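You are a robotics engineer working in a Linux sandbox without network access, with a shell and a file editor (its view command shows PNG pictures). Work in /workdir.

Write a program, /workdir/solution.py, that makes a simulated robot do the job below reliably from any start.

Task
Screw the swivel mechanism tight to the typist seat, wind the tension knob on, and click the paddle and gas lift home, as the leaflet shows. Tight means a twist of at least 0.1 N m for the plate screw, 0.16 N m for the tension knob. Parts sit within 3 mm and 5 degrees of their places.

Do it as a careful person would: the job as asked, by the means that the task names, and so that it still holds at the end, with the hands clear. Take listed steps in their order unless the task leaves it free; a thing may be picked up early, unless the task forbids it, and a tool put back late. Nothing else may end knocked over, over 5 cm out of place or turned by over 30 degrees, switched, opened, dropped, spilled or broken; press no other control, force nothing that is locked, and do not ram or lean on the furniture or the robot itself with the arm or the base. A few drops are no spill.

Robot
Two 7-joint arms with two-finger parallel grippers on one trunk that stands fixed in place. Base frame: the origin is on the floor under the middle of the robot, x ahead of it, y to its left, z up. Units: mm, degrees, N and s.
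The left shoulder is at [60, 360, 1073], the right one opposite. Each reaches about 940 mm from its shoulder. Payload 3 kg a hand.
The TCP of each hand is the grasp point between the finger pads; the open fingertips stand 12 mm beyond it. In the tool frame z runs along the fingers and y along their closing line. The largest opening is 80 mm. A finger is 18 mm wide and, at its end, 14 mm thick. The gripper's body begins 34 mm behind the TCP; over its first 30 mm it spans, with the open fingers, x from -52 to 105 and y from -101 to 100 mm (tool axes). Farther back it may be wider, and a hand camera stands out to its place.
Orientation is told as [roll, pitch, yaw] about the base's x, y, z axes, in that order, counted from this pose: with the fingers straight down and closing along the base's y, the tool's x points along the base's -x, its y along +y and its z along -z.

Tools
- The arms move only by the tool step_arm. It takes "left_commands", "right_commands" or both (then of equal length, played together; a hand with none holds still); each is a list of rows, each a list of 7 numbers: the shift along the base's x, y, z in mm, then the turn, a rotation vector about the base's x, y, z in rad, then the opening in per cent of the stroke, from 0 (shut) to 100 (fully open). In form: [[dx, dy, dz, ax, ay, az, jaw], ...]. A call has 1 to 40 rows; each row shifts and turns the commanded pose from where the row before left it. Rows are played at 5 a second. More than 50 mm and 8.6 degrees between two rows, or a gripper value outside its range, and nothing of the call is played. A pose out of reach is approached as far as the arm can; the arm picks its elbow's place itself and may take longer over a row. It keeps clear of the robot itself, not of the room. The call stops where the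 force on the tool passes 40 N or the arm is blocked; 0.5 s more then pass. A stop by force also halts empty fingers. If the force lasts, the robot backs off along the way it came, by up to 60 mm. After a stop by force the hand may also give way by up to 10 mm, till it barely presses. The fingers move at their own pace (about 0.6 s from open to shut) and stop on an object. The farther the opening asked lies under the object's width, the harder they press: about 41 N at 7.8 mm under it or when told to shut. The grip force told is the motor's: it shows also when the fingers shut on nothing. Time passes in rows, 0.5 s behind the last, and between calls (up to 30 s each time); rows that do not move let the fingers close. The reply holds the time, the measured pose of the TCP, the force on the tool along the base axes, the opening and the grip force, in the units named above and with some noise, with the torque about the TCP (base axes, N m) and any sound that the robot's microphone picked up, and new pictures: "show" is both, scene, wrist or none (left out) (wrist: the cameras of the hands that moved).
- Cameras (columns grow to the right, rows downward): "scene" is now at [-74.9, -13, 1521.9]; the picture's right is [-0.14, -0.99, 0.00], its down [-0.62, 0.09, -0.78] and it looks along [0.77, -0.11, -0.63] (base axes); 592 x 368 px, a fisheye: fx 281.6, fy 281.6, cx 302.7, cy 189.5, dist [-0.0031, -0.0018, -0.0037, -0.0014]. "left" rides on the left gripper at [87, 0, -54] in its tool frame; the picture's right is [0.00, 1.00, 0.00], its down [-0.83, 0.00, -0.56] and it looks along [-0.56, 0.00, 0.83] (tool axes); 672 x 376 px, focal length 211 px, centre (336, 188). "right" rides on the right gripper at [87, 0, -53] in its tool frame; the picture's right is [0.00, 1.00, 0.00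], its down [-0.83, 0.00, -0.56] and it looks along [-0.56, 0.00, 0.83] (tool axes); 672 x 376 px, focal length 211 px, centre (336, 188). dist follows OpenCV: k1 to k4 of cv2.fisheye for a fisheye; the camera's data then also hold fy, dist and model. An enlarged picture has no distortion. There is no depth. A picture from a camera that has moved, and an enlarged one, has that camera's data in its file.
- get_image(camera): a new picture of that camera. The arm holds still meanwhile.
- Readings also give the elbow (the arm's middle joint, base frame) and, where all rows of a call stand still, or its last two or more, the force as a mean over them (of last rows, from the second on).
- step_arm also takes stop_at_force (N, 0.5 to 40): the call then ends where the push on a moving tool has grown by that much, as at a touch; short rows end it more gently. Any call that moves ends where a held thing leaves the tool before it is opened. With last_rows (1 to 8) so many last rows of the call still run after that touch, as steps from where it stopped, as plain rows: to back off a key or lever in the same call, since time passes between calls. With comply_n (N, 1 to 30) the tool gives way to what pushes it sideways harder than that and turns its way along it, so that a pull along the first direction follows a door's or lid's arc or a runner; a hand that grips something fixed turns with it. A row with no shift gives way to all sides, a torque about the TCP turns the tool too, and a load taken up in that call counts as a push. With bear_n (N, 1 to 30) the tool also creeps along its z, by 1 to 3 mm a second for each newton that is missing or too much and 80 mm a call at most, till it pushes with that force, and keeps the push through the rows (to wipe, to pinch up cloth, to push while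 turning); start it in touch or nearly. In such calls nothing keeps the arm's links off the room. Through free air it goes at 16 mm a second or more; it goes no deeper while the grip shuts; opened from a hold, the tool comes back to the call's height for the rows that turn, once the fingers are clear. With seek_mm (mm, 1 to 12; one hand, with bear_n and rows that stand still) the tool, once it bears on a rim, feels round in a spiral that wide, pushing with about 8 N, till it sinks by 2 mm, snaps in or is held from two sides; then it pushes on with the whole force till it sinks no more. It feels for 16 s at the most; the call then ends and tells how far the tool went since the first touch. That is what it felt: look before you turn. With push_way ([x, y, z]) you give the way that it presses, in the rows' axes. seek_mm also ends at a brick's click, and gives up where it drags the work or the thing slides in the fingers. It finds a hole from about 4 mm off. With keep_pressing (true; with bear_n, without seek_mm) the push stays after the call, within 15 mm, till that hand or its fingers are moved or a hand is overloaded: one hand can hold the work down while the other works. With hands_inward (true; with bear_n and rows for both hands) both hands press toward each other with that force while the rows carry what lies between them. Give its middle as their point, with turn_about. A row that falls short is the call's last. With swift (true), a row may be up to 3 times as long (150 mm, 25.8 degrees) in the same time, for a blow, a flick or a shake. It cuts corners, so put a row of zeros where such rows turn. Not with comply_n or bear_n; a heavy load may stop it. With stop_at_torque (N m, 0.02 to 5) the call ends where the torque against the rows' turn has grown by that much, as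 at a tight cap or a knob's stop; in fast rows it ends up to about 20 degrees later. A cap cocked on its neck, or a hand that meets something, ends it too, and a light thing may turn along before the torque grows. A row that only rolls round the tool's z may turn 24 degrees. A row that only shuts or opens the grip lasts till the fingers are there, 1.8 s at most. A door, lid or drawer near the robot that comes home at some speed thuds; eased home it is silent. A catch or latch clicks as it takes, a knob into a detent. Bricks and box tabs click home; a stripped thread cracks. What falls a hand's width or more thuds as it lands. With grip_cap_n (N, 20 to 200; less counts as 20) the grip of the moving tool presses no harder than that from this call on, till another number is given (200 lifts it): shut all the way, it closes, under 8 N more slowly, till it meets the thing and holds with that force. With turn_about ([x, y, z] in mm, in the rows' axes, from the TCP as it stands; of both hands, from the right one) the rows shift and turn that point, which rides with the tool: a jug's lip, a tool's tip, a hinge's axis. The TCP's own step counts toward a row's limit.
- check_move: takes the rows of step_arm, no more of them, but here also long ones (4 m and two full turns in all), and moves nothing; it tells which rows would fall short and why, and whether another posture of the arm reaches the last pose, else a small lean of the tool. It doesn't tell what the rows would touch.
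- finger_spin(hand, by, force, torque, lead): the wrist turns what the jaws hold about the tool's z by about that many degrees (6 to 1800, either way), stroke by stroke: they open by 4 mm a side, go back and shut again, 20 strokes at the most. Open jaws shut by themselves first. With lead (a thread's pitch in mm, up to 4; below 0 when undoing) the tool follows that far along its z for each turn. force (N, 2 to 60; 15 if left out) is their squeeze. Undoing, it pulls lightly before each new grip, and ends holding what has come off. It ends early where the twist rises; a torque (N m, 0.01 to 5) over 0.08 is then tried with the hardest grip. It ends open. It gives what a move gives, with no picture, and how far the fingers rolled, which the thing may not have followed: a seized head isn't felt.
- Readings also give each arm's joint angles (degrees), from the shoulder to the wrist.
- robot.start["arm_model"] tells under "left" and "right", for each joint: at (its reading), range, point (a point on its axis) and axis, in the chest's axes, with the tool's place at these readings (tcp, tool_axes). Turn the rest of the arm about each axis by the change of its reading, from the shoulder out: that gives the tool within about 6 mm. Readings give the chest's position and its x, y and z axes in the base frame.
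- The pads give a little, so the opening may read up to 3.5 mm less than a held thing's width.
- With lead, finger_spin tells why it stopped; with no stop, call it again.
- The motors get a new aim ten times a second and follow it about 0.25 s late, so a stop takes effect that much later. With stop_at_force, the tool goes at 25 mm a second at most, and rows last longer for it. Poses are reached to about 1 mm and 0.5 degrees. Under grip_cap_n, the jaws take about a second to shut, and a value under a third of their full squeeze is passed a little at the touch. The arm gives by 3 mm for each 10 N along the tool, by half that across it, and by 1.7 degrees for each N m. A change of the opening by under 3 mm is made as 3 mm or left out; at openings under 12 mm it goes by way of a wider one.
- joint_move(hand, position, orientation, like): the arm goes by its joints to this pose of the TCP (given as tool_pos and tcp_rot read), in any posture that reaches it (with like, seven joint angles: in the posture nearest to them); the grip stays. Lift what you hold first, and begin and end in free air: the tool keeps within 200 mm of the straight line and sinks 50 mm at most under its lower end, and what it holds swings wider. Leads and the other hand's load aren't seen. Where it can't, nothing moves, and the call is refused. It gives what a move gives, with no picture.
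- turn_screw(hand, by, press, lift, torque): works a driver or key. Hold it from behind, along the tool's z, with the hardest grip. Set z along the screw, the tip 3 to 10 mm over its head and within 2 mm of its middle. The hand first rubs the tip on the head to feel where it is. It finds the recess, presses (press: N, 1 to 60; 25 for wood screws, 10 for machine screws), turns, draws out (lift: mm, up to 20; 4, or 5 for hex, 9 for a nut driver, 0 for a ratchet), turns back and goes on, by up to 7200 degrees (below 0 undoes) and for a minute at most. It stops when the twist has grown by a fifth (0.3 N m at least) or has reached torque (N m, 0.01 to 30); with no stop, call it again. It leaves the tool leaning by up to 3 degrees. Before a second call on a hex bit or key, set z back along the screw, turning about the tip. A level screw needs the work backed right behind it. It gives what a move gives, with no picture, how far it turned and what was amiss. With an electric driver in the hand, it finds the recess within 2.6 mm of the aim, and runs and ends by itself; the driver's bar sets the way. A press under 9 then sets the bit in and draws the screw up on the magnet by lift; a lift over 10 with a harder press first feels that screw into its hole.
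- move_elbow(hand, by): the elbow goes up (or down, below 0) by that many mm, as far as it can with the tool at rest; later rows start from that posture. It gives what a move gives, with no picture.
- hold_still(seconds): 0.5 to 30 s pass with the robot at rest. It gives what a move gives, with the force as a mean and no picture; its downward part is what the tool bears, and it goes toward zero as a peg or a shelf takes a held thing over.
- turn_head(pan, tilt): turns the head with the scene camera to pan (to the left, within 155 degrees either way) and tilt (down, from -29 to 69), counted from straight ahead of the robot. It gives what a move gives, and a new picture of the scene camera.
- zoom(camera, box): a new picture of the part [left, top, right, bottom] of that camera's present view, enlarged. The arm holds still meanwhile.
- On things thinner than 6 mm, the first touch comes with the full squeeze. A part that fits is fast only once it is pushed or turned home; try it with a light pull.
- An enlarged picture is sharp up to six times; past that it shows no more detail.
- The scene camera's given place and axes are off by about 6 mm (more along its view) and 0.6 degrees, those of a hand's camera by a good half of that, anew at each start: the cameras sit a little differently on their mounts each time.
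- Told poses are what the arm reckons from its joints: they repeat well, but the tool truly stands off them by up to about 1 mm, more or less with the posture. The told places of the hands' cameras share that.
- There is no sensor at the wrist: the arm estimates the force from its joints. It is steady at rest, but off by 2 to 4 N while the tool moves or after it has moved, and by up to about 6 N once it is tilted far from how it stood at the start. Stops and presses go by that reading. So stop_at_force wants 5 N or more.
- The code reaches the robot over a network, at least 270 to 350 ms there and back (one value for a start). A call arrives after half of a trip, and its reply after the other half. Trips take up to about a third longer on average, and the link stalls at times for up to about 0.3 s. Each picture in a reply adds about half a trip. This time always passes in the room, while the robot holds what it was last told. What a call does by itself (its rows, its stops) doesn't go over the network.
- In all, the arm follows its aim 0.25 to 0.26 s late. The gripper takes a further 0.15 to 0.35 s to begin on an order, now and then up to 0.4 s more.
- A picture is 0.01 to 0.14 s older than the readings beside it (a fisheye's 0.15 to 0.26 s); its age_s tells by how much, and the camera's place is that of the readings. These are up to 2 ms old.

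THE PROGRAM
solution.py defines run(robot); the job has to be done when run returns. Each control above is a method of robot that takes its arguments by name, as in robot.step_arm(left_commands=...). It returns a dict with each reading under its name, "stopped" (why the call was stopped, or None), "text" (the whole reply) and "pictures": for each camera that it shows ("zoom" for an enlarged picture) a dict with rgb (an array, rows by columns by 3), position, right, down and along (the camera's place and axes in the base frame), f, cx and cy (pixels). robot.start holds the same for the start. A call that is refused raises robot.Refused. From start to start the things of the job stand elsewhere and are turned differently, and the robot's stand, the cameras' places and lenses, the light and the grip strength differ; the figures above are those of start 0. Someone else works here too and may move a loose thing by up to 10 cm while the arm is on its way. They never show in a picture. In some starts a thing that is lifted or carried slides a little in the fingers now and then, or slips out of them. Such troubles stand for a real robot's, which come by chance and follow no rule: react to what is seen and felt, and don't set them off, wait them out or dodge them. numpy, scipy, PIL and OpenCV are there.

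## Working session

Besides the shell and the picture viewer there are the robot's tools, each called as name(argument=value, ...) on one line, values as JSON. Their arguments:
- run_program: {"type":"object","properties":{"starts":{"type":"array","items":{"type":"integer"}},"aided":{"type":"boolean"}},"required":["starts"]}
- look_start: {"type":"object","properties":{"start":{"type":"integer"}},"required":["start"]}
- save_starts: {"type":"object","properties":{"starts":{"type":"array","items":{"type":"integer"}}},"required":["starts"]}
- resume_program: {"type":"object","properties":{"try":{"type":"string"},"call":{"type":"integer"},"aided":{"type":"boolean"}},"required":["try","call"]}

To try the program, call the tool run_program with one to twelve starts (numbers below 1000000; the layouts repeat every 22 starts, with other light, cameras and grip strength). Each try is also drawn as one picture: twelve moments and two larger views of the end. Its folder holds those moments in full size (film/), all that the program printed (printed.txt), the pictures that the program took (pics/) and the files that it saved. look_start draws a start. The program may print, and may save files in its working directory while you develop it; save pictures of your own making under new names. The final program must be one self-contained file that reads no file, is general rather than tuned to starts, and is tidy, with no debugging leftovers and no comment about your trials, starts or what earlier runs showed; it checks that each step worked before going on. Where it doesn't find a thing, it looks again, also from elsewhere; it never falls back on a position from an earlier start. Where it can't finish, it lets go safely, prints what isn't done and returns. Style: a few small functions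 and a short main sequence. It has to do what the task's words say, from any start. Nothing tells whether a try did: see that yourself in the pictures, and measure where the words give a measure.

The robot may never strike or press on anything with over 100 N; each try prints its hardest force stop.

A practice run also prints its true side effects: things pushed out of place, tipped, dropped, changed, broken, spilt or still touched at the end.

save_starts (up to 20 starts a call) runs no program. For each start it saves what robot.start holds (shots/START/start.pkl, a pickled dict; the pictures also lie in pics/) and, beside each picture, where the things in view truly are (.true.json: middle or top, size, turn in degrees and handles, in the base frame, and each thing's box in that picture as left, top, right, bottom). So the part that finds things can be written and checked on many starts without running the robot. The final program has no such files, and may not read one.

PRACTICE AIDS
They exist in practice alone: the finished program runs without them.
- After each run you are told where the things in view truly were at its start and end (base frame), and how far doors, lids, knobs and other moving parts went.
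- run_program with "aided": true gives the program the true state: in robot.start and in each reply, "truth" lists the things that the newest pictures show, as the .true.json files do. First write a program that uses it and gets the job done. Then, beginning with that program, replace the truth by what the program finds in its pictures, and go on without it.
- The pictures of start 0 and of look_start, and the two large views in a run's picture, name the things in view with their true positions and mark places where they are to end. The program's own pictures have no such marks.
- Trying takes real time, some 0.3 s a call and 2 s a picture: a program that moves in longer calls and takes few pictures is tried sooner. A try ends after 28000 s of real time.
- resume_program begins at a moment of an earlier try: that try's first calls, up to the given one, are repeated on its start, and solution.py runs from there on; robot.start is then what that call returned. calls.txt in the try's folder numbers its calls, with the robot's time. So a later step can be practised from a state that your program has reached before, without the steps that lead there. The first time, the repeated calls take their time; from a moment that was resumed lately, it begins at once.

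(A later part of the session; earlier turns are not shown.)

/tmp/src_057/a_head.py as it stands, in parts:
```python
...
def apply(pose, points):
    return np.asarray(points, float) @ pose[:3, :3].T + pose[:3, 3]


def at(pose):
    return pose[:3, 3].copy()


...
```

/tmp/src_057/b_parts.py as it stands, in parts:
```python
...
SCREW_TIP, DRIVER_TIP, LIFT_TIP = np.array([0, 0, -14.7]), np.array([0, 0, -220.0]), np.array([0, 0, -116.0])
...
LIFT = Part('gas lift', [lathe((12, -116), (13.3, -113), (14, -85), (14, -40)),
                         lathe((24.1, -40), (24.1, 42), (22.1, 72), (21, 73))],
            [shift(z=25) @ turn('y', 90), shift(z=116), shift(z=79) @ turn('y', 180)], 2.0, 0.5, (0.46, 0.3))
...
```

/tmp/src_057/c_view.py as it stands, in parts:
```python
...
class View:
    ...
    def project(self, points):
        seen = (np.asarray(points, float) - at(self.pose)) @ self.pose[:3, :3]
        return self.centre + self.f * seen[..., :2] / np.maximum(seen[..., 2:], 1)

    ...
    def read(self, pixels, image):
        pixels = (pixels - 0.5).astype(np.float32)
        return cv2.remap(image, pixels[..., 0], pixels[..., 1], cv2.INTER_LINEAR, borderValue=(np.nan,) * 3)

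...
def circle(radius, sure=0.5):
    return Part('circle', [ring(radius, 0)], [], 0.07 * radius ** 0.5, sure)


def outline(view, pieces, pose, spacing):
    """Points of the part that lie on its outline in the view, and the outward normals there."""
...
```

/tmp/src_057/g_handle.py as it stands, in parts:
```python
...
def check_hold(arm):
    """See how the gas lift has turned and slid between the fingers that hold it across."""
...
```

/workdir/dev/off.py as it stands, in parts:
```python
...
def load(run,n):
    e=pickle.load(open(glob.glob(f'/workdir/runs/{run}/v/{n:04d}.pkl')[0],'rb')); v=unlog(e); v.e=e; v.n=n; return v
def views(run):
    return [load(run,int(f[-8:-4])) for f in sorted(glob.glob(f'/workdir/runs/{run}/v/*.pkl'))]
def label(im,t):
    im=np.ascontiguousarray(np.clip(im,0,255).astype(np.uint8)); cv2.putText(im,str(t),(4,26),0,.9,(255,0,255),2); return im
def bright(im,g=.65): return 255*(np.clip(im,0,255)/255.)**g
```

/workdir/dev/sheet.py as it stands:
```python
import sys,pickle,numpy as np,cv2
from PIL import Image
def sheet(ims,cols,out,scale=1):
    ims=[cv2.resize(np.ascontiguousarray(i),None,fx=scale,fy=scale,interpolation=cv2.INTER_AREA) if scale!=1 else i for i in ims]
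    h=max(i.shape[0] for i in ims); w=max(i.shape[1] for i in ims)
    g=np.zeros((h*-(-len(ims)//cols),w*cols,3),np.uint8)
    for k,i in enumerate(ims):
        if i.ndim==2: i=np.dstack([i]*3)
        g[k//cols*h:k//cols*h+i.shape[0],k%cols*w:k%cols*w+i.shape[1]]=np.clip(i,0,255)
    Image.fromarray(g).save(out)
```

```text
 inspect 475 mechanism True [646.7 -24.5 795.1] y-88.6 []
seat right [646.9 -24.7 795.1] y-89.1 []
 inspect 478 paddle True [825.6 262.8 740.3] y-77.8 []
 inspect 480 paddle True [825.4 262.7 740.3] y-77.6 []
 take left paddle [825.5 263.1 740.3] y-77.9 lean [ 0. -0.] cost 2.0 w 17.5 # 487
   shape tab 489 [0.3 0.6 0. ] [0.81, 0.44]
   feel mate # 498 True [ 0.1 -0.7 10.4] [ 0.2 -1.4  0.4]
  mate paddle # 498 [ -0.   -0.6 -14.6]
   bear fit_paddle 10 [ 648.3 -149.3  838.1] [-0.6 -1.9  8.9]
   feel touch_top # 505 True [ 0.3  1.7 14.2] [-0.7 -0.9  0.7]
  top paddle right -0.8 []
   bear press_home 15 [ 648.7 -147.5  854.8] [-7.  -1.5 15.8]
   bear press_home 22 [ 648.7 -147.5  854.8] [-9.3 -2.6 21.7]
   #509 step_arm > heard: snap
   bear press_home 30 [ 648.8 -147.6  854. ] [-13.5  -5.5  29.4]
CHECKPOINT fit_paddle call 512 clock 1451.5
 inspect 514 mechanism True [646.9 -24.5 795.1] y-88.7 []
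seat right [647.  -24.7 795.1] y-89.2 []
 inspect 516 gas lift True [ 685.2 -321.6  765.1] y-102.7 []
 carried False right gas lift # 516
 dragged [ 685.2 -321.6  765.1] -102.68854688274222 []
   feel drag # 520 True [-0.2 -0.3  8.6] [-0.2 -0.6  1.2]
 inspect 526 gas lift True [ 676.3 -349.6  765.1] y-102.6 []
 carried False right gas lift # 526
 dragged [ 697.  -349.8  771.4] -102.21646823130523 []
 inspect 537 gas lift True [ 703.  -351.6  765.1] y-101.9 []
 take right gas lift [ 702.9 -352.4  765.1] y-102.0 lean [  5. -10.] cost 12.0 w 47.6 # 545
   feel mate # 550 False [ 0.4 -0.1 -0.2] [-5.3 -1.2 -5.2]
  mate gas lift # 550 [  0.6  -0.1 -18.1]
   bear sink_lift 10 [668.3 -20.4 963.8] [-4.9  1.4  2.3]
 sunk [673.8 -23.7 947.2] []
   feel touch_top # 557 True [-0.2  0.7 16.2] [-0.6 -0.7  0.6]
  top gas lift right 1.2 []
   bear press_home 15 [ 674.1  -22.9 1033.7] [-1.5 -1.7 14.9]
   #560 step_arm > heard: snap
   bear press_home 22 [ 673.9  -23.4 1032.7] [-2.7 -3.4 21.5]
CHECKPOINT fit_lift call 563 clock 1603.5
The seat is assembled.

start 66: the program ran to its end; ended at 2072 s after 738 calls; force stops 0; side effects: none; picture: runs/057_start66/film.png
truly, at the start (base frame, mm): typist seat middle [781.0, -90.0, 767.0], turned -90.0 degrees; swivel mechanism middle [672.0, 225.0, 770.0], turned 93.0 degrees; plate screw middle [659.0, -526.0, 744.0], turned -157.0 degrees; plate screw middle [725.0, -443.0, 744.0], turned 134.0 degrees; plate screw middle [579.0, -351.0, 744.0], turned -137.0 degrees; plate screw middle [584.0, -174.0, 744.0], turned -163.0 degrees; tension knob middle [833.0, 153.0, 754.0], turned 145.0 degrees; lever paddle middle [816.0, 296.0, 750.0], turned -133.0 degrees; short gas lift middle [786.0, -383.0, 765.0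], turned 2.0 degrees; electric cross screwdriver middle [855.0, -362.0, 899.0], turned -90.0 degrees; cross screwdriver middle [855.0, -447.0, 841.0], turned -90.0 degrees; way bar (green end pushed in: it drives in; red: o middle [850.0, -362.0, 848.0], slid to 5.0 (shut -5.0, open 5.0)
truly, at the end (base frame, mm): typist seat middle [676.0, -95.0, 767.0], turned -90.0 degrees; swivel mechanism middle [676.0, -118.0, 825.0], turned -90.0 degrees; plate screw middle [734.0, -165.0, 793.0], turned 176.0 degrees; plate screw middle [618.0, -150.0, 793.0], turned 126.0 degrees; plate screw middle [619.0, -38.0, 793.0], turned 154.0 degrees; plate screw middle [735.0, -25.0, 793.0], turned 156.0 degrees; tension knob middle [634.0, -94.0, 855.0], turned 134.0 degrees; lever paddle middle [674.0, -249.0, 831.0], turned -90.0 degrees; short gas lift middle [703.0, -94.0, 923.0], turned -148.0 degrees
truly, parts that move: way bar (green end pushed in: it drives in; red: o slides from -5 (shut) to 5 (open) mm: 5 at the start, 5 to 5 on the way, 5 at the end; electric cross screwdriver shaft turns from 0 (shut) to 360 (open) degrees: -0 at the start, -10965.5 to -0 on the way, -10965.5 at the end
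gas lift True [ 797.  -499.   764.9] y-89.0 []
 take right gas lift [ 797.4 -499.8  764.9] y-89.2 lean [  7. -16.] cost 14.0 w 47.4 # 689
   #690 step_arm > stopped in row 3 (right hand): the held thing left the tool; the commanded pose is now the measured one
TROUBLE # 690 follow < cross < travel < sink_lift < fit_lift
fit_lift: the right hand was stopped: stopped in row 3 (right hand): the held thing left the tool; the commanded pose is now the measured one
 RECOVERED # 694
 inspect 696 mechanism True [676.9 -93.6 794.9] y-90.4 []
seat right [677.1 -93.8 794.9] y-90.8 []
 inspect 699 gas lift True [ 761.1 -513.2  764.9] y-83.2 []
 take right gas lift [ 760.9 -509.5  764.9] y-83.2 lean [  2. -16.] cost 9.9 w 48.0 # 707
   #711 step_arm > right hand out of reach, approached as far as the arm can: row 1 (row 1: joint 2 at its end (1 is at the shoulder); short by 5.0 mm and 2.0 degrees)[[-16, -47, 0, 148, 0, 79, -17], [97, 98, -76, 117, 51, -12, -127]]
   #716 step_arm > right hand out of reach, approached as far as the arm can: row 2 (row 2: joint 2 at its end (1 is at the shoulder); short by 3.0 mm and 1.0 degrees)[[-16, -47, 0, 148, 0, 79, -17], [97, 98, -76, 118, 51, -12, -127]]
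   feel mate # 719 False [ 0.6  0.3 -0.4] [-0.2  0.3 -4.3]
  mate gas lift # 719 [  0.5   0.1 -18.4]
   bear sink_lift 10 [696.5 -92.4 948.3] [-0.7 -0.2  4.6]
 sunk [704.3 -93.5 946.5] []
   #725 step_arm > right hand out of reach, approached as far as the arm can: row 14 (row 14: joint 6, 7 at its end (1 is at the shoulder); short by 3.0 mm and 6.0 degrees)[[-16, -47, 0, 148, 0, 79, -17], [72, 38, -40, 92, 124, -32, -209]]
   #726 step_arm > right hand out of reach, approached as far as the arm can: row 1 (row 1: joint 6, 7 at its end (1 is at the shoulder); short by 2.0 mm and 3.0 degrees)[[-16, -47, 0, 148, 0, 79, -17], [70, 37, -38, 92, 126, -32, -209]]
   #727 step_arm > right hand out of reach, approached as far as the arm can: row 1 (row 1: joint 6, 7 at its end (1 is at the shoulder); short by 20.0 mm and 1.0 degrees)[[-16, -47, 0, 148, 0, 79, -17], [71, 36, -39, 93, 124, -32, -208]]
   #728 joint_move > 
   feel touch_top # 730 True [ 0.9  0.7 16.9] [-0.3  0.7  2.3]
  top gas lift right 1.9 []
   bear press_home 15 [ 705.   -92.1 1033.8] [-0.5  1.2 14.2]
   bear press_home 22 [ 705.8  -92.4 1033.7] [-0.4  1.  22.3]
   #734 step_arm > heard: snap
   bear press_home 30 [ 705.6  -92.6 1032.9] [-3.1 -1.6 30.2]
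CHECKPOINT fit_lift call 737 clock 2066.6
The seat is assembled.

start 73: the program ran to its end; ended at 1688 s after 609 calls; force stops 1, the hardest at 40 N; side effects: none; picture: runs/057_start73/film.png
truly, at the start (base frame, mm): typist seat middle [738.0, -136.0, 767.0], turned -92.0 degrees; swivel mechanism middle [622.0, 274.0, 770.0], turned 84.0 degrees; plate screw middle [543.0, -346.0, 744.0], turned 92.0 degrees; plate screw middle [679.0, -479.0, 744.0], turned -116.0 degrees; plate screw middle [549.0, -155.0, 744.0], turned -71.0 degrees; plate screw middle [673.0, -408.0, 744.0], turned 175.0 degrees; tension knob middle [588.0, 113.0, 754.0], turned 175.0 degrees; lever paddle middle [852.0, 166.0, 750.0], turned -169.0 degrees; short gas lift middle [542.0, -484.0, 765.0], turned 79.0 degrees; electric cross screwdriver middle [805.0, -362.0, 899.0], turned -90.0 degrees; cross screwdriver middle [805.0, -447.0, 841.0], turned -90.0 degrees; way bar (green end pushed in: it drives in; red: o middle [800.0, -362.0, 848.0], slid to 5.0 (shut -5.0, open 5.0); electric cross screwdriver shaft middle [806.0, -362.0, 795.0], turned to -0.0 degrees (shut 0.0, open 360.0)
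truly, at the end (base frame, mm): typist seat middle [663.0, -137.0, 767.0], turned -94.0 degrees; swivel mechanism middle [661.0, -160.0, 825.0], turned -95.0 degrees; plate screw middle [601.0, -188.0, 793.0], turned 129.0 degrees; plate screw middle [726.0, -71.0, 793.0], turned 100.0 degrees; plate screw middle [716.0, -211.0, 793.0], turned 139.0 degrees; plate screw middle [609.0, -76.0, 793.0], turned 159.0 degrees; tension knob middle [621.0, -133.0, 855.0], turned 143.0 degrees; lever paddle middle [648.0, -291.0, 831.0], turned -94.0 degrees; short gas lift middle [689.0, -138.0, 923.0], turned -123.0 degrees; stool castor middle [597.0, 537.0, 782.0], turned -90.0 degrees
truly, parts that move: way bar (green end pushed in: it drives in; red: o slides from -5 (shut) to 5 (open) mm: 5 at the start, 5 to 5 on the way, 5 at the end; electric cross screwdriver shaft turns from 0 (shut) to 360 (open) degrees: -0 at the start, -20387.9 to -0 on the way, -20387.9 at the end
 487
 inspect 489 paddle True [739.9 193.2 739.8] y101.2 []
 take right paddle [741.9 192.2 739.8] y101.1 lean [  9. -44.] cost 17.0 w 17.9 # 498
   shape tab 501 None [0.23]
   #502 step_arm > stopped in row 6 (right hand): the force on the tool passed its limit at 40 N (the readings are from after the stop); the commanded pose is now the measured one
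TROUBLE # 502 follow < cross < travel < sight < bring_over < fit_paddle
fit_paddle: the right hand was stopped: stopped in row 6 (right hand): the force on the tool passed its limit at 40 N (the readings are from after the stop); the commanded pose is now the measured one
 RECOVERED # 516
 inspect 518 mechanism True [ 662.  -135.8  794.3] y-94.4 []
seat right [ 661.9 -136.2  794.3] y-94.1 []
   #521 joint_move > 
 inspect 523 paddle True [739.9 192.3 739.8] y101.3 []
 inspect 525 paddle True [739.9 192.  739.8] y101.1 []
 take right paddle [741.6 191.4 739.8] y101.1 lean [  9. -44.] cost 22.7 w 17.9 # 534
   shape tab 537 None []
   shape tab 539 [-0.1 -0.3  0. ] [0.54, 0.5]
   feel mate # 546 True [-0.3 -0.  10.5] [ 2.5 -0.3 -0.3]
  mate paddle # 546 [ -0.3  -0.1 -14.5]
   bear fit_paddle 10 [ 650.1 -261.1  839.7] [1.6 0.5 9.5]
   feel touch_top # 552 True [-0.7  0.5 14.2] [ 1.3 -0.7  1.1]
  top paddle right -0.8 []
   bear press_home 15 [ 649.5 -260.2  854.2] [-3.7 -1.9 13.8]
   bear press_home 22 [ 649.6 -260.1  854.1] [-6.9 -2.5 22.4]
   #556 step_arm > heard: snap
   bear press_home 30 [ 649.3 -260.   853.2] [-9.3 -3.5 28.9]
CHECKPOINT fit_paddle call 559 clock 1559.3
 inspect 561 mechanism True [ 662.4 -135.6  794.3] y-94.6 []
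seat right [ 662.3 -136.   794.3] y-94.3 []
 inspect 563 gas lift True [ 544.7 -465.6  764.3] y79.2 []
 carried False right gas lift # 563
 dragged [ 544.9 -484.8  767.6] 79.2 []
 inspect 575 gas lift True [ 549.5 -486.   764.3] y79.6 []
 take right gas lift [ 549.2 -486.9  764.3] y79.6 lean [-0. -0.] cost 0.0 w 47.9 # 582
   feel mate # 593 False [-0.2 -0.1  0.3] [ 4.6 -3.2 -5.1]
  mate gas lift # 593 [  0.5   0.2 -17.7]
   bear sink_lift 10 [ 689.2 -137.7  948.8] [ 4.9 -3.1  2.6]
 sunk [ 689.9 -137.9  942. ] []
   feel touch_top # 601 True [-0.7 -0.4 21.5] [ 0.9 -0.7  0.1]
  top gas lift right 6.5 []
   bear press_home 15 [ 690.  -138.5 1033.8] [ 0.1 -0.7 14.4]
   bear press_home 22 [ 690.2 -138.6 1033.7] [ 0.8 -0.6 22.1]
   #605 step_arm > heard: snap
   bear press_home 30 [ 690.1 -138.4 1032.6] [-3.4 -1.8 29.8]
CHECKPOINT fit_lift call 608 clock 1682.1
The seat is assembled.

start 78: the program ran to its end; ended at 2367 s after 816 calls; force stops 3, the hardest at 40 N; side effects: none; picture: runs/057_start78/film.png
truly, at the start (base frame, mm): typist seat middle [748.0, -82.0, 767.0], turned -90.0 degrees; swivel mechanism middle [682.0, 265.0, 770.0], turned -30.0 degrees; plate screw middle [535.0, -287.0, 744.0], turned 142.0 degrees; plate screw middle [716.0, -478.0, 744.0], turned -72.0 degrees; plate screw middle [551.0, -111.0, 744.0], turned -91.0 degrees; tension knob middle [860.0, 351.0, 754.0], turned 41.0 degrees; lever paddle middle [910.0, 248.0, 750.0], turned -107.0 degrees; short gas lift middle [659.0, -373.0, 764.0], turned -95.0 degrees; electric cross screwdriver middle [805.0, -362.0, 899.0], turned -90.0 degrees; cross screwdriver middle [805.0, -447.0, 841.0], turned -90.0 degrees; way bar (green end pushed in: it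 drives in; red: o middle [800.0, -362.0, 848.0], slid to 5.0 (shut -5.0, open 5.0); spindle bush middle [591.0, 455.0, 757.0], turned -90.0 degrees; electric cross screwdriver shaft middle [806.0, -362.0, 795.0], turned to -0.0 degrees (shut 0.0, open 360.0); fibre washer middle [701.0, 440.0, 757.0], turned -90.0 degrees; stool castor middle [597.0, 537.0, 782.0], turned -90.0 degrees
truly, at the end (base frame, mm): typist seat middle [655.0, -49.0, 767.0], turned -94.0 degrees; swivel mechanism middle [654.0, -72.0, 825.0], turned -94.0 degrees; plate screw middle [594.0, -100.0, 793.0], turned 108.0 degrees; plate screw middle [601.0, 11.0, 793.0], turned 68.0 degrees; plate screw middle [709.0, -122.0, 793.0], turned 126.0 degrees; plate screw middle [718.0, 18.0, 793.0], turned 7.0 degrees; tension knob middle [613.0, -45.0, 855.0], turned -9.0 degrees; lever paddle middle [643.0, -203.0, 831.0], turned -93.0 degrees; short gas lift middle [682.0, -49.0, 923.0], turned 160.0 degrees; stool castor middle [597.0, 537.0, 782.0], turned -90.0 degrees
truly, parts that move: way bar (green end pushed in: it drives in; red: o slides from -5 (shut) to 5 (open) mm: 5 at the start, 5 to 5 on the way, 5 at the end; electric cross screwdriver shaft turns from 0 (shut) to 360 (open) degrees: -0 at the start, -7859.9 to -0 on the way, -7859.9 at the end
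-50.  794.5] y-94.0 []
seat right [654.7 -50.2 794.5] y-94.1 []
 inspect 702 paddle True [919.9 278.4 739.6] y162.1 []
 inspect 704 paddle True [919.8 278.5 739.6] y162.3 []
 take left paddle [919.5 279.1 739.6] y162.6 lean [-10. -34.] cost 24.7 w 21.1 # 711
 carried True left paddle # 719
 inspect 721 paddle True [880.7 279.8 739.6] y-152.6 []
   #728 step_arm > stopped in row 5 (left hand): the held thing left the tool; the commanded pose is now the measured one
TROUBLE # 728 follow < move < take < pick < fetch < bring_over < fit_paddle
fit_paddle: the left hand was stopped: stopped in row 5 (left hand): the held thing left the tool; the commanded pose is now the measured one
 RECOVERED # 732
 inspect 734 mechanism True [653.8 -50.  794.5] y-94.1 []
seat right [654.7 -50.1 794.5] y-94.1 []
 inspect 737 paddle True [877.7 289.3 739.6] y-153.6 []
 inspect 739 paddle True [877.6 289.  739.6] y-153.5 []
 take left paddle [877.6 289.3 739.6] y-153.2 lean [-22. -11.] cost 15.5 w 17.7 # 746
   shape tab 748 [2.4 3.9 0. ] [0.7, 0.45]
   feel mate # 757 True [-0.7 -0.7 11.3] [-1.7 -1.8  0.9]
  mate paddle # 757 [ -0.7  -0.5 -13.6]
   bear fit_paddle 10 [ 645.1 -171.7  840.1] [-4.  -3.2  9.7]
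   feel touch_top # 764 True [ 0.4 -0.  14.1] [ 0.  -0.2  0. ]
  top paddle right -0.9 []
   bear press_home 15 [ 645.1 -171.   854.5] [-6.4 -2.5 16. ]
   bear press_home 22 [ 645.2 -171.   854.4] [-8.6 -3.5 22.2]
   #768 step_arm > heard: snap
   bear press_home 30 [ 644.9 -171.3  853.5] [-12.2  -4.5  30.1]
CHECKPOINT fit_paddle call 771 clock 2238.3
 inspect 773 mechanism True [654.2 -49.9 794.5] y-94.0 []
seat right [655.2 -50.1 794.5] y-94.1 []
 inspect 775 gas lift True [ 595.  -373.4  764.5] y179.4 []
 carried False right gas lift # 775
 dragged [ 575.7 -373.1  769.1] 179.6 []
 inspect 788 gas lift True [ 575.7 -373.5  764.5] y179.5 []
 take right gas lift [ 577.4 -373.2  764.5] y178.7 lean [ 8. -0.] cost 6.0 w 47.9 # 796
   feel mate # 801 False [0.2 0.1 0.5] [-3.5  0.2 -7.1]
  mate gas lift # 801 [ -0.4   0.2 -17.7]
   bear sink_lift 10 [675.6 -48.4 952.6] [-3.7  0.7  4. ]
 sunk [680.9 -51.6 945.5] []
   feel touch_top # 808 True [ 1.   1.6 17.9] [-0.2 -0.7  1.1]
  top gas lift right 2.9 []
   bear press_home 15 [ 681.7  -50.4 1033.7] [ 0.8 -1.3 14.9]
   bear press_home 22 [ 681.9  -49.9 1033.6] [-1.2 -1.2 19.4]
   #812 step_arm > heard: snap
   bear press_home 30 [ 681.7  -49.6 1032.8] [-2.8 -3.6 30.4]
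CHECKPOINT fit_lift call 815 clock 2361.1
The seat is assembled.

start 84: the program ran to its end; ended at 1507 s after 534 calls; force stops 0; side effects: none; picture: runs/057_start84/film.png
truly, at the start (base frame, mm): typist seat middle [719.0, -34.0, 767.0], turned -89.0 degrees; swivel mechanism middle [660.0, 297.0, 770.0], turned 131.0 degrees; plate screw middle [537.0, -383.0, 744.0], turned -179.0 degrees; plate screw middle [640.0, -309.0, 744.0], turned 117.0 degrees; plate screw middle [601.0, -449.0, 744.0], turned 104.0 degrees; tension knob middle [828.0, 203.0, 754.0], turned -16.0 degrees; lever paddle middle [876.0, 318.0, 750.0], turned 81.0 degrees; short gas lift middle [734.0, -313.0, 765.0], turned -100.0 degrees; electric cross screwdriver middle [805.0, -313.0, 899.0], turned -90.0 degrees; way bar (green end pushed in: it drives in; red: o middle [800.0, -313.0, 848.0], slid to 5.0 (shut -5.0, open 5.0); cross screwdriver middle [805.0, -398.0, 841.0], turned -90.0 degrees; fibre washer middle [701.0, 490.0, 757.0], turned -90.0 degrees; leaflet middle [1059.0, 65.0, 873.0], turned -79.0 degrees; electric cross screwdriver shaft middle [806.0, -313.0, 795.0], turned to -0.0 degrees (shut 0.0, open 360.0); spindle bush middle [591.0, 505.0, 757.0], turned -90.0 degrees
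truly, at the end (base frame, mm): typist seat middle [655.0, -35.0, 767.0], turned -90.0 degrees; swivel mechanism middle [655.0, -58.0, 825.0], turned -90.0 degrees; plate screw middle [713.0, -105.0, 793.0], turned 143.0 degrees; tension knob middle [613.0, -34.0, 855.0], turned -42.0 degrees; lever paddle middle [653.0, -189.0, 831.0], turned -90.0 degrees; short gas lift middle [682.0, -34.0, 923.0], turned 140.0 degrees
truly, parts that move: way bar (green end pushed in: it drives in; red: o slides from -5 (shut) to 5 (open) mm: 5 at the start, 5 to 5 on the way, 5 at the end; electric cross screwdriver shaft turns from 0 (shut) to 360 (open) degrees: -0 at the start, -7767 to -0 on the way, -7767 at the end
0. ] [0.92, 0.22]
   feel mate # 426 True [-0.8 -1.2  8.7] [-2.2 -3.3  1.4]
  mate knob # 426 [-0.8 -1.1 -6.3]
   #427 finger_spin > fingers rolled: 1030.0 | strokes: 7
   #428 finger_spin > fingers rolled: 890.0 | strokes: 6
   #429 finger_spin > fingers rolled: 234.0 | strokes: 4 | stopped: the twist at the wrist rose to the torque asked for
   feel touch_top # 434 True [-0.   1.  15.6] [-0.3 -2.   0.1]
  top knob right 0.6 []
CHECKPOINT wind_knob call 437 clock 1271.3
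 inspect 439 mechanism True [654.7 -33.5 795.3] y-90.2 []
seat right [654.3 -34.1 795.3] y-90.2 []
 inspect 442 paddle True [871.8 288.9 739.7] y-8.9 []
 inspect 444 paddle True [871.7 288.9 739.7] y-9.0 []
 take left paddle [871.4 289.  739.7] y-9.6 lean [ -2. -15.] cost 18.0 w 21.2 # 451
 carried True left paddle # 462
 inspect 464 paddle True [851.9 309.2 739.7] y-8.7 []
 take left paddle [852.3 309.1 739.7] y-8.8 lean [15. -2.] cost 7.0 w 17.6 # 471
   shape tab 473 [0.8 2.2 0. ] [0.77, 0.4]
   feel mate # 482 True [ 0.3 -0.3 23.1] [-1.2 -1.4 -0.5]
   #483 step_arm > the left tool went since the first touch: [-0.8, -3.4, -14.4] | stopped in row 8 (left hand): it sank and bears again, or is held from two sides; the commanded pose is now the measured one
   bear mate 8 [ 652.4 -160.4  838.6] [-1.6 -2.1 -0.4]
  mate paddle # 484 [ -0.3  -3.9 -16.5]
   bear fit_paddle 10 [ 653.2 -160.4  838.6] [-4.8  0.1  9.4]
   feel touch_top # 491 True [ 0.1  1.5 15.7] [-0.9 -0.6  0.7]
  top paddle right 0.7 []
   bear press_home 15 [ 653.5 -158.1  854.9] [-6.4 -3.2 14.6]
   bear press_home 22 [ 653.6 -157.9  854.8] [-9.  -4.1 20.8]
   #495 step_arm > heard: snap
   bear press_home 30 [ 653.1 -158.1  853.8] [-12.5  -5.   29.4]
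CHECKPOINT fit_paddle call 498 clock 1415.0
 inspect 500 mechanism True [655.1 -33.2 795.3] y-90.3 []
seat right [654.7 -33.8 795.3] y-90.3 []
 inspect 502 gas lift True [ 717.3 -429.5  765.3] y-103.4 []
 take right gas lift [ 717.4 -431.4  765.3] y-103.4 lean [ -4. -15.] cost 8.0 w 47.6 # 509
   feel mate # 520 False [-0.  -0.6 -0.4] [ 3.3  2.3 -3. ]
  mate gas lift # 520 [  0.6  -1.1 -18.3]
   bear sink_lift 10 [675.2 -31.8 952.2] [2.4 3.  3. ]
 sunk [682.4 -34.3 945.6] []
   feel touch_top # 527 True [-0.4 -0.3 17.8] [-0.9 -0.3  1.1]
  top gas lift right 2.8 []
   bear press_home 15 [ 682.2  -34.7 1033.7] [-0.8 -0.5 14.2]
   #530 step_arm > heard: snap
   bear press_home 22 [ 681.9  -34.8 1032.9] [-2.1 -1.3 21.5]
CHECKPOINT fit_lift call 533 clock 1500.9
The seat is assembled.
```

```bash
cd /workdir; cut -c1-170 runs/057_start64/printed.txt | sed -n '1,75p'
```

```text
overview [742.5 108.5 795. ] y-88.5 [ 831.1 -161.6  740. ]
   feel calibrate # 18 True [ 0.1 -0.  27.1] [-1.7  0.7  1.6]
calibrate left [-0.6  0.1  3. ] [0.2, 0.16, -0.02] [731.4 110.5 794.1] y-90.0 []
 inspect 23 mechanism True [701.4 456.2 739.1] y-83.3 []
 inspect 27 paddle True [919.2 416.8 739.1] y-3.2 []
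 inspect 31 knob True [932.9 302.1 739.1] y0.0 []
   feel calibrate # 47 True [ 0.3 -0.4 23.3] [ 3.6 -1.1 -2.5]
calibrate right [ 2.6 -1.5  5.5] [0.35, 0.48, -0.42] [731.  109.5 795. ] y-90.0 []
driver [ 831.1 -161.6  740. ] []
 inspect 54 gas lift True [ 690.5 -256.1  765. ] y-71.6 []
 inspect 58 screw True [624.7 -90.5 745.2] y99.4 []
 inspect 64 screw True [532.8  -8.7 745.2] y151.9 []
 inspect 68 screw True [721.5 -98.1 745.2] y-91.3 []
 inspect 70 screw True [ 684.6 -174.7  745.2] y-112.1 []
CHECKPOINT survey call 70 clock 188.4
seat right [731.  109.6 795. ] y-90.0 []
 inspect 76 screw True [624.6 -90.1 745.2] y98.5 []
 take right screw [624.5 -89.5 745.2] y99.2 lean [10.  0.] cost 6.2 w 9.6 # 84
 carried True right screw # 90
 inspect 92 screw True [599.7 151.6 800.2] y174.7 []
 inspect 94 screw True [532.5  -9.  745.2] y152.7 []
 take right screw [532.5  -8.9 745.2] y153.1 lean [-17. -42.] cost 8.1 w 9.6 # 102
 carried True right screw # 112
 inspect 114 screw True [599.5  67.4 800.2] y-179.3 []
 inspect 116 screw True [721.5 -98.4 745.2] y-91.7 []
 carried False right screw # 116
 carried False left screw # 116
 carried False right screw # 116
 carried False left screw # 116
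seat left [736.6 147.7 794.1] y-92.1 []
 take right screw [721.  -98.3 745.2] y-92.4 lean [-15.  -1.] cost 4.4 w 9.6 # 136
 carried True right screw # 149
 inspect 151 screw True [602.1  68.3 800.2] y177.8 []
 inspect 153 screw True [ 684.6 -174.6  745.2] y-112.6 []
 carried False right screw # 153
 carried False left screw # 153
 carried False right screw # 153
 carried False left screw # 153
   feel drag # 156 True [0.6 0.2 3.6] [ 2.1 -0.4  0.6]
   #157 step_arm > stopped in row 9 (right hand): the force on the tool passed its limit at 40 N (the readings are from after the stop); the commanded pose is now the mea
 inspect 163 screw False [ 717.  -188.   745.2] []
 inspect 167 screw True [ 684.  -174.1  745.2] y-113.5 []
 carried False right screw # 167
 carried False left screw # 167
 carried False right screw # 167
 carried False left screw # 167
   feel drag # 170 True [0.2 0.1 4.1] [3.1 0.  0.1]
 inspect 177 screw False [ 716.3 -187.5  745.2] []
   #218 joint_move > 
 inspect 226 screw False [1030.7  -33.3  743.1] []
 inspect 228 screw False [1035.9  -86.9  743.1] []
 inspect 303 screw False [615.9 148.1 800.2] []
 inspect 311 screw False [614.1 148.9 800.2] []
 inspect 327 screw False [1030.3  -30.1  743.1] []
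 inspect 365 screw False [1033.1  -32.1  743.1] []
 inspect 367 screw False [1039.1  -85.3  743.1] []
 inspect 369 screw False [1039.1  -85.7  745.2] []
 inspect 417 screw False [1025.5  -44.1  745.2] []
 inspect 455 screw False [615.9 148.1 800.2] []
 inspect 463 screw False [613.7 148.5 800.2] []
 inspect 473 screw False [1038.3  -82.9  743.1] []
 inspect 475 screw False [1038.3  -83.7  745.2] []
 inspect 481 screw False [616.3 150.3 800.2] []
 inspect 489 screw False [613.7 150.3 800.2] []
 inspect 504 screw False [637.1 504.7 742.2] []
 inspect 508 screw False [649.7 393.7 742.2] []
 inspect 512 screw False [767.3 392.9 742.2] []
 inspect 522 screw False [649.7 394.3 742.2] []
 inspect 524 screw False [636.9 505.1 742.2] []
 inspect 530 screw False [750.9 532.3 742.2] []
 inspect 536 screw False [750.3 532.5 742.2] []
 inspect 544 screw False [636.9 505.7 742.2] []
 inspect 592 screw False [612.1 153.9 799.3] []
 inspect 664 screw False [615.9 150.9 799.3] []
 inspect 672 screw False [614.5 150.1 799.3] []
```

```bash
cd /workdir; for s in 57 58 59 60 61 63 65 66 73 78 84; do echo "== $s: $(grep -o 'driven # [0-9]* [A-Za-z]* [-0-9.]*' runs/057_start$s/printed.txt | cut -d' ' -f4- | tr '\n' ';')"; grep -A1 "^TROUBLE" runs/057_start$s/printed.txt | grep -v '^--' | paste - - | sed 's/TROUBLE//; s/; the commanded.*//' | cut -c1-210; grep "passed its limit" runs/057_start$s/printed.txt | grep step_arm | cut -c1-60; done
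```

```text
== 57: True 1.2;True 1.2;True 1.2;True 1.2;
 # 671 mate < mate < sink_lift < fit_lift	fit_lift: the gas lift did not go into its place
== 58: True 1.2;True 1.2;True 1.2;True 1.2;
 # 80 close_on < take < pick < carry < lay_ready < lay_screws	lay_screws: the fingers missed the screw
 # 599 take < pick < fetch < bring_over < fit_paddle	fit_paddle: the paddle is no longer where it was
   #639 step_arm > heard: snap | stopped in row 18 (right ha
== 59: True 1.2;False 1.2;False 1.2;True 1.2;True 1.2;True 1.2;
== 60: True 1.3;True 1.2;True 1.2;True 1.2;
 # 161 follow < move < take < pick < carry < lay_ready < lay_screws	lay_screws: the right hand was stopped: stopped in row 6 (right hand): the held thing left the tool
 # 247 follow < move < take < pick < place_mechanism	place_mechanism: the left hand was stopped: stopped in row 6 (left hand): the held thing left the tool
 # 588 follow < move < take < pick < fetch < sink_lift < fit_lift	fit_lift: the right hand was stopped: stopped in row 6 (right hand): the held thing left the tool
== 61: True 1.9;True 1.5;True 1.6;True 1.3;
 # 499 follow < cross < travel < sight < bring_over < fit_paddle	fit_paddle: the left hand was stopped: stopped in row 4 (left hand): the held thing left the tool
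 # 546 fit_paddle	fit_paddle: the paddle did not go on its tab
== 63: True 1.2;True 1.2;True 1.2;True 1.2;
== 65: True 1.2;True 1.2;True 1.2;True 1.2;
   #320 step_arm > stopped in row 1 (right hand): the force 
== 66: True 1.2;True 1.2;True 1.2;True 1.2;
 # 327 follow < cross < travel < sight < insert_screw < set_screw < set_screws	set_screws: the right hand was stopped: stopped in row 14 (right hand): the held thing left the tool
 # 352 follow < cross < travel < put < carry < lay_ready < fetch_screw < set_screw < set_screws	set_screws: the right hand was stopped: stopped in row 21 (right hand): the held thing left the tool
 # 690 follow < cross < travel < sink_lift < fit_lift	fit_lift: the right hand was stopped: stopped in row 3 (right hand): the held thing left the tool
== 73: True 1.3;False 1.3;True 1.2;True 1.2;True 1.3;
 # 502 follow < cross < travel < sight < bring_over < fit_paddle	fit_paddle: the right hand was stopped: stopped in row 6 (right hand): the force on the tool passed its limit at 40 N (the readings are from afte
   #502 step_arm > stopped in row 6 (right hand): the force 
== 78: True 1.9;True 2.1;True 2.0;True 2.2;
 # 109 follow < move < take < pick < carry < lay_ready < lay_screws	lay_screws: the right hand was stopped: stopped in row 6 (right hand): the held thing left the tool
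 # 293 lay_ready < lay_screws	lay_screws: a screw could not be laid ready
 # 492 close_on < take < pick < fetch_screw < set_screw < set_screws	set_screws: the fingers missed the screw
 # 728 follow < move < take < pick < fetch < bring_over < fit_paddle	fit_paddle: the left hand was stopped: stopped in row 5 (left hand): the held thing left the tool
   #174 step_arm > stopped in row 16 (right hand): the force
   #215 step_arm > stopped in row 4 (right hand): the force 
   #247 step_arm > stopped in row 3 (right hand): the force 
== 84: True 1.9;True 1.7;True 1.6;True 1.8;
```

```bash
cd /workdir; cat > /tmp/s.py <<'E'
exec(open('/workdir/dev/off.py').read())
import os
r='057_start64'
ns=[int(f[:4]) for f in sorted(os.listdir(f'runs/{r}/v'))]
print([n for n in ns if 150<n<200],[n for n in ns if 805<n<825])
ims=[label(bright(load(r,n).rgb),n) for n in (54,153,167,177,179,818)]
sheet(ims,3,'/tmp/a.png',.75)
E
python3 /tmp/s.py
```

```text
[151, 153, 161, 163, 165, 167, 175, 177, 179, 181, 183, 185, 187, 189, 191, 193, 195, 197, 199] [806, 808, 810, 812, 814, 816, 818, 820, 822, 824]
```

View /tmp/a.png

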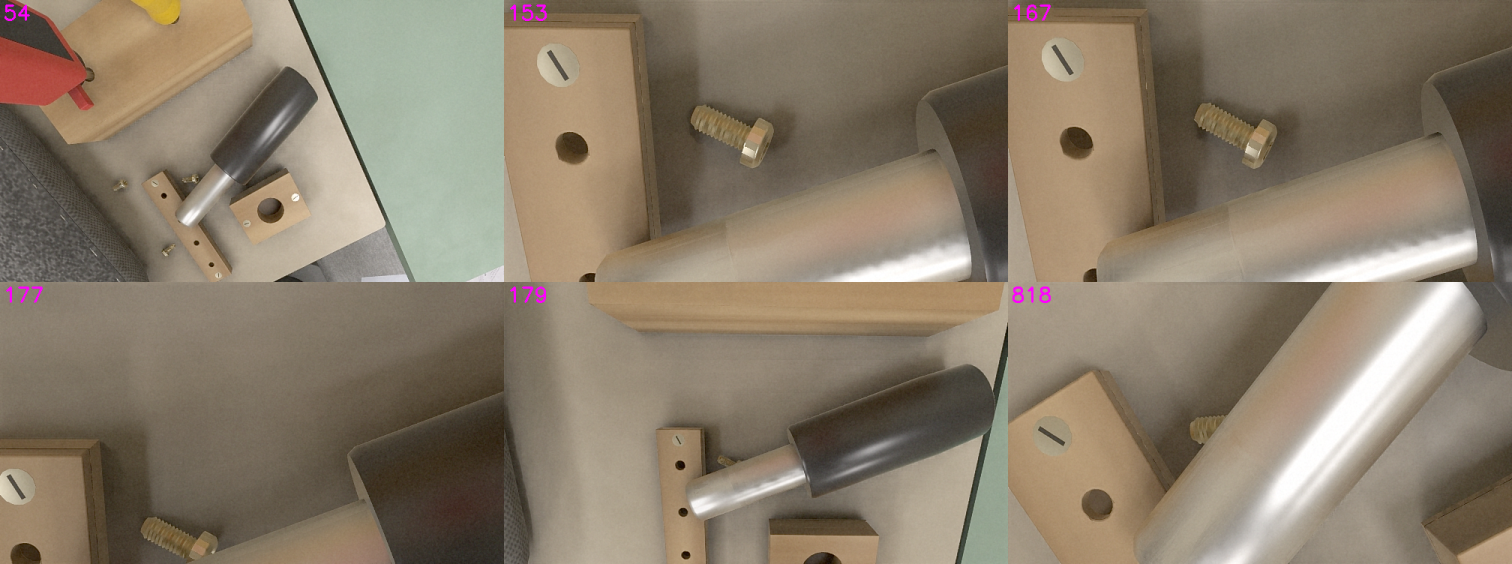

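```bash
cd /workdir; sed -n '/CHECKPOINT survey/,/CHECKPOINT lay_screws/p' runs/057_start78/printed.txt | grep -v "carried False" | cut -c1-150; grep -n "screw True\|lift True" runs/057_start78/printed.txt | head -5
```

```text
CHECKPOINT survey call 75 clock 208.5
seat right [746.6 -84.6 794.5] y-91.0 []
 inspect 81 screw True [ 533.4 -295.4  744.7] y-90.5 []
 take right screw [ 534.  -293.4  744.7] y-91.1 lean [0. 0.] cost 0.0 w 9.5 # 89
 carried True right screw # 97
 inspect 99 screw True [ 612.6 -124.9  799.7] y178.0 []
 inspect 101 screw True [ 714.3 -473.5  744.7] y107.1 []
   #109 step_arm > stopped in row 6 (right hand): the held thing left the tool; the commanded pose is now the measured one
TROUBLE # 109 follow < move < take < pick < carry < lay_ready < lay_screws
lay_screws: the right hand was stopped: stopped in row 6 (right hand): the held thing left the tool; the commanded pose is now the measured one
 RECOVERED # 113
seat right [745.6 -84.7 794.5] y-90.9 []
 inspect 123 screw False [ 707.5 -479.8  744.7] []
 inspect 127 screw True [ 727.5 -510.5  744.7] y60.6 []
 inspect 132 screw True [ 727.2 -510.8  744.7] y61.3 []
 take right screw [ 727.2 -510.8  744.7] y61.3 lean [ 32. -14.] cost 7.6 w 9.5 # 138
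 carried True right screw # 145
 inspect 147 screw True [612.6 -42.5 799.7] y179.3 []
 inspect 149 screw True [ 548.7 -111.   744.7] y139.3 []
 take right screw [ 547.8 -110.2  744.7] y140.1 lean [ -9. -34.] cost 17.5 w 9.9 # 157
 carried True right screw # 164
 inspect 166 screw True [613.5  -0.4 799.7] y-178.2 []
 inspect 168 screw True [ 732.7 -310.7  744.7] y169.1 []
 inspect 170 gas lift True [ 640.2 -376.4  764.5] y179.2 []
   feel drag # 173 True [0.  0.6 6.3] [-0.3 -1.8 -0.3]
   #174 step_arm > stopped in row 16 (right hand): the force on the tool passed its limit at 40 N (the readings are from after the stop); the commande
 inspect 182 gas lift False [ 560.2 -375.2  764.5] []
 inspect 186 gas lift True [ 618.4 -375.3  764.5] y178.9 []
 inspect 188 gas lift True [ 616.7 -375.3  764.5] y179.0 []
   feel drag # 191 True [-0.1  0.2  6.1] [0.5 0.2 0.5]
 inspect 197 gas lift True [ 614.1 -376.2  764.5] y178.8 []
 inspect 199 gas lift True [ 613.6 -376.1  764.5] y178.9 []
   feel drag # 202 True [-0.2 -0.3  6.1] [-1.   0.2 -0.2]
 inspect 208 gas lift True [ 613.8 -376.2  764.5] y178.9 []
 inspect 210 gas lift True [ 613.7 -375.6  764.5] y178.9 []
   feel drag # 213 True [-0.4 -0.5  6.1] [-0.4 -1.6 -0.1]
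   #215 step_arm > stopped in row 4 (right hand): the force on the tool passed its limit at 40 N (the readings are from after the stop); the commanded
 inspect 218 gas lift True [ 615.2 -376.8  764.5] y178.8 []
   #221 joint_move > 
 inspect 223 gas lift True [ 614.7 -374.2  764.5] y179.0 []
   feel drag # 226 True [ 0.2 -0.5  5. ] [ 1.2  1.3 -1.4]
 inspect 236 gas lift False [ 554.7 -373.2  764.5] []
 inspect 240 gas lift True [ 615.9 -375.9  764.5] y178.9 []
 inspect 242 gas lift True [ 614.7 -375.4  764.5] y179.0 []
   feel drag # 245 True [-0.2  0.2  4.9] [0.4 0.3 0.7]
   #247 step_arm > stopped in row 3 (right hand): the force on the tool passed its limit at 40 N (the readings are from after the stop); the commanded
 inspect 256 gas lift False [ 554.7 -374.3  764.5] []
 inspect 260 gas lift True [ 614.6 -375.2  764.5] y179.0 []
 inspect 262 gas lift True [ 614.7 -374.4  764.5] y179.0 []
   feel drag # 265 True [-0.2  0.1  4.9] [-0.5 -0.7  1.2]
 inspect 271 gas lift True [ 614.5 -375.4  764.5] y178.9 []
 inspect 273 gas lift True [ 614.4 -375.   764.5] y179.0 []
   feel drag # 276 True [-0.2 -0.3  5.1] [-0.8 -1.4 -0.4]
 inspect 282 gas lift True [ 614.  -374.5  764.5] y179.1 []
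 inspect 284 gas lift True [ 613.8 -374.1  764.5] y179.1 []
   feel drag # 287 True [-0.3 -0.5  5.2] [-0.8 -0.2 -0.4]
 inspect 293 gas lift True [ 613.5 -374.5  764.5] y179.0 []
TROUBLE # 293 lay_ready < lay_screws
lay_screws: a screw could not be laid ready
 RECOVERED # 296
seat right [746.9 -84.4 794.5] y-90.8 []
 inspect 300 screw True [ 732.7 -312.2  744.7] y173.0 []
   #303 joint_move > 
seat right [751.2 -48.  794.5] y-93.3 []
 inspect 317 gas lift True [ 613.4 -374.1  764.5] y179.0 []
 dragged [ 594.7 -373.   767.5] 179.1484810450006 []
 inspect 331 gas lift True [ 594.8 -373.5  764.5] y179.5 []
 take right screw [ 732.8 -310.8  744.7] y172.5 lean [ 10. -33.] cost 20.0 w 9.5 # 340
 carried True right screw # 351
 inspect 353 screw True [ 614.  -125.4  799.7] y178.0 []
CHECKPOINT lay_screws call 353 clock 1015.4
10: inspect 53 gas lift True [ 638.2 -374.4  764.5] y179.7 []
11: inspect 57 screw True [ 533.8 -295.1  744.7] y-90.0 []
12: inspect 65 screw True [ 732.1 -308.9  744.7] y169.9 []
13: inspect 69 screw True [ 712.9 -475.2  744.7] y107.4 []
14: inspect 75 screw True [ 546.8 -110.   744.7] y139.5 []
```

```bash
cd /workdir; grep -B4 "TROUBLE # 80 " runs/057_start58/printed.txt | cut -c1-150;  grep -A4 "TROUBLE # 80 " runs/057_start58/printed.txt | cut -c1-150; grep -B4 -A8 "TROUBLE # 492 " runs/057_start78/printed.txt | cut -c1-150; cat > /tmp/s.py <<'E'
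exec(open('/workdir/dev/off.py').read())
import types
ims=[]
for r in ('057_start57','057_start65','057_start66','057_start84'):
  for v in views(r):
    if 'check_hold' not in v.e['by']: continue
    e=v.e; arm=types.SimpleNamespace(pose=e['tcp'],held=e['held'],shoot=lambda p,h:v)
    check_hold(arm)
    print(r,v.n,'tip',apply(arm.held,LIFT_TIP)-apply(e['held'],LIFT_TIP),'axis',np.degrees(np.arcsin(arm.held[2,2])).round(1),np.degrees(np.arcsin(arm.held[1,2])).round(1),'was',np.degrees(np.arcsin(e['held'][2,2])).round(1),at(e['held']))
    im=bright(v.rgb).astype(np.uint8).copy()
    for p in v.project(apply(e['tcp']@arm.held,outline(v,LIFT.pieces,e['tcp']@arm.held,5)[0])): cv2.circle(im,(int(p[0]),int(p[1])),1,(255,0,255),-1)
    ims.append(label(im[:,130:542],f'{r[-2:]}:{v.n}'))
for r,n in (('057_start58',76),('057_start78',488),('057_start73',501)):
    V=[v for v in views(r) if v.n<=n+1][-1]; ims.append(label(bright(V.rgb)[:,130:542],f'{r[-2:]}:{V.n}'))
sheet(ims,4,'/tmp/a.png',.85)
E
python3 /tmp/s.py
```

```text
CHECKPOINT survey call 65 clock 176.0
seat right [770.6  41.9 794.4] y-84.4 []
 inspect 71 screw True [ 598.3 -224.1  744.6] y164.6 []
 inspect 76 screw True [ 598.3 -224.3  744.6] y165.1 []
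TROUBLE # 80 close_on < take < pick < carry < lay_ready < lay_screws
TROUBLE # 80 close_on < take < pick < carry < lay_ready < lay_screws
lay_screws: the fingers missed the screw
 RECOVERED # 83
seat right [770.3  41.4 794.4] y-84.4 []
 inspect 91 screw False [ 598.3 -224.3  744.6] []
seat left [662.9 -46.1 794.6] y-92.9 []
  peer 0 left # 483 False [-0.6  0.3] [-0.4 -1.1]
 inspect 485 screw True [530.    0.7 799.8] y177.9 []
   #490 step_arm > left hand out of reach, approached as far as the arm can: row 7 (row 7: joint 2, 7 at its end (1 is at the shoulder); short by 5.0 
TROUBLE # 492 close_on < take < pick < fetch_screw < set_screw < set_screws
set_screws: the fingers missed the screw
   #498 joint_move > 
 RECOVERED # 498
 inspect 500 mechanism True [661.9 -45.9 794.6] y-92.8 []
seat left [662.8 -46.  794.6] y-92.9 []
  peer 0 left # 502 False [-0.3  0. ] [-0.5 -1.2]
 inspect 504 screw True [537.9 -15.  799.8] y-141.0 []
 take right screw [539.  -17.3 799.8] y-139.0 lean [-0.  0.] cost 2.9 w 9.9 # 513
057_start57 658 tip [ 1.21  4.76 -0.22] axis -0.4 -2.0 was -0.0 [-18.  -0.   0.]
057_start57 695 tip [ 3.43 -0.94 20.49] axis -9.8 0.5 was -0.0 [-18.  -0.  -0.]
057_start65 547 tip [ 1.19  0.94 -1.42] axis -7.2 -0.5 was -7.0 [-17.87  -0.    10.19]
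057_start66 709 tip [ 4.38 -0.13 -1.55] axis 0.4 -0.3 was -0.0 [-8.  0.  8.]
057_start84 511 tip [-0.36  0.38 -2.86] axis 1.0 0.2 was -0.0 [-8. -0.  8.]
```

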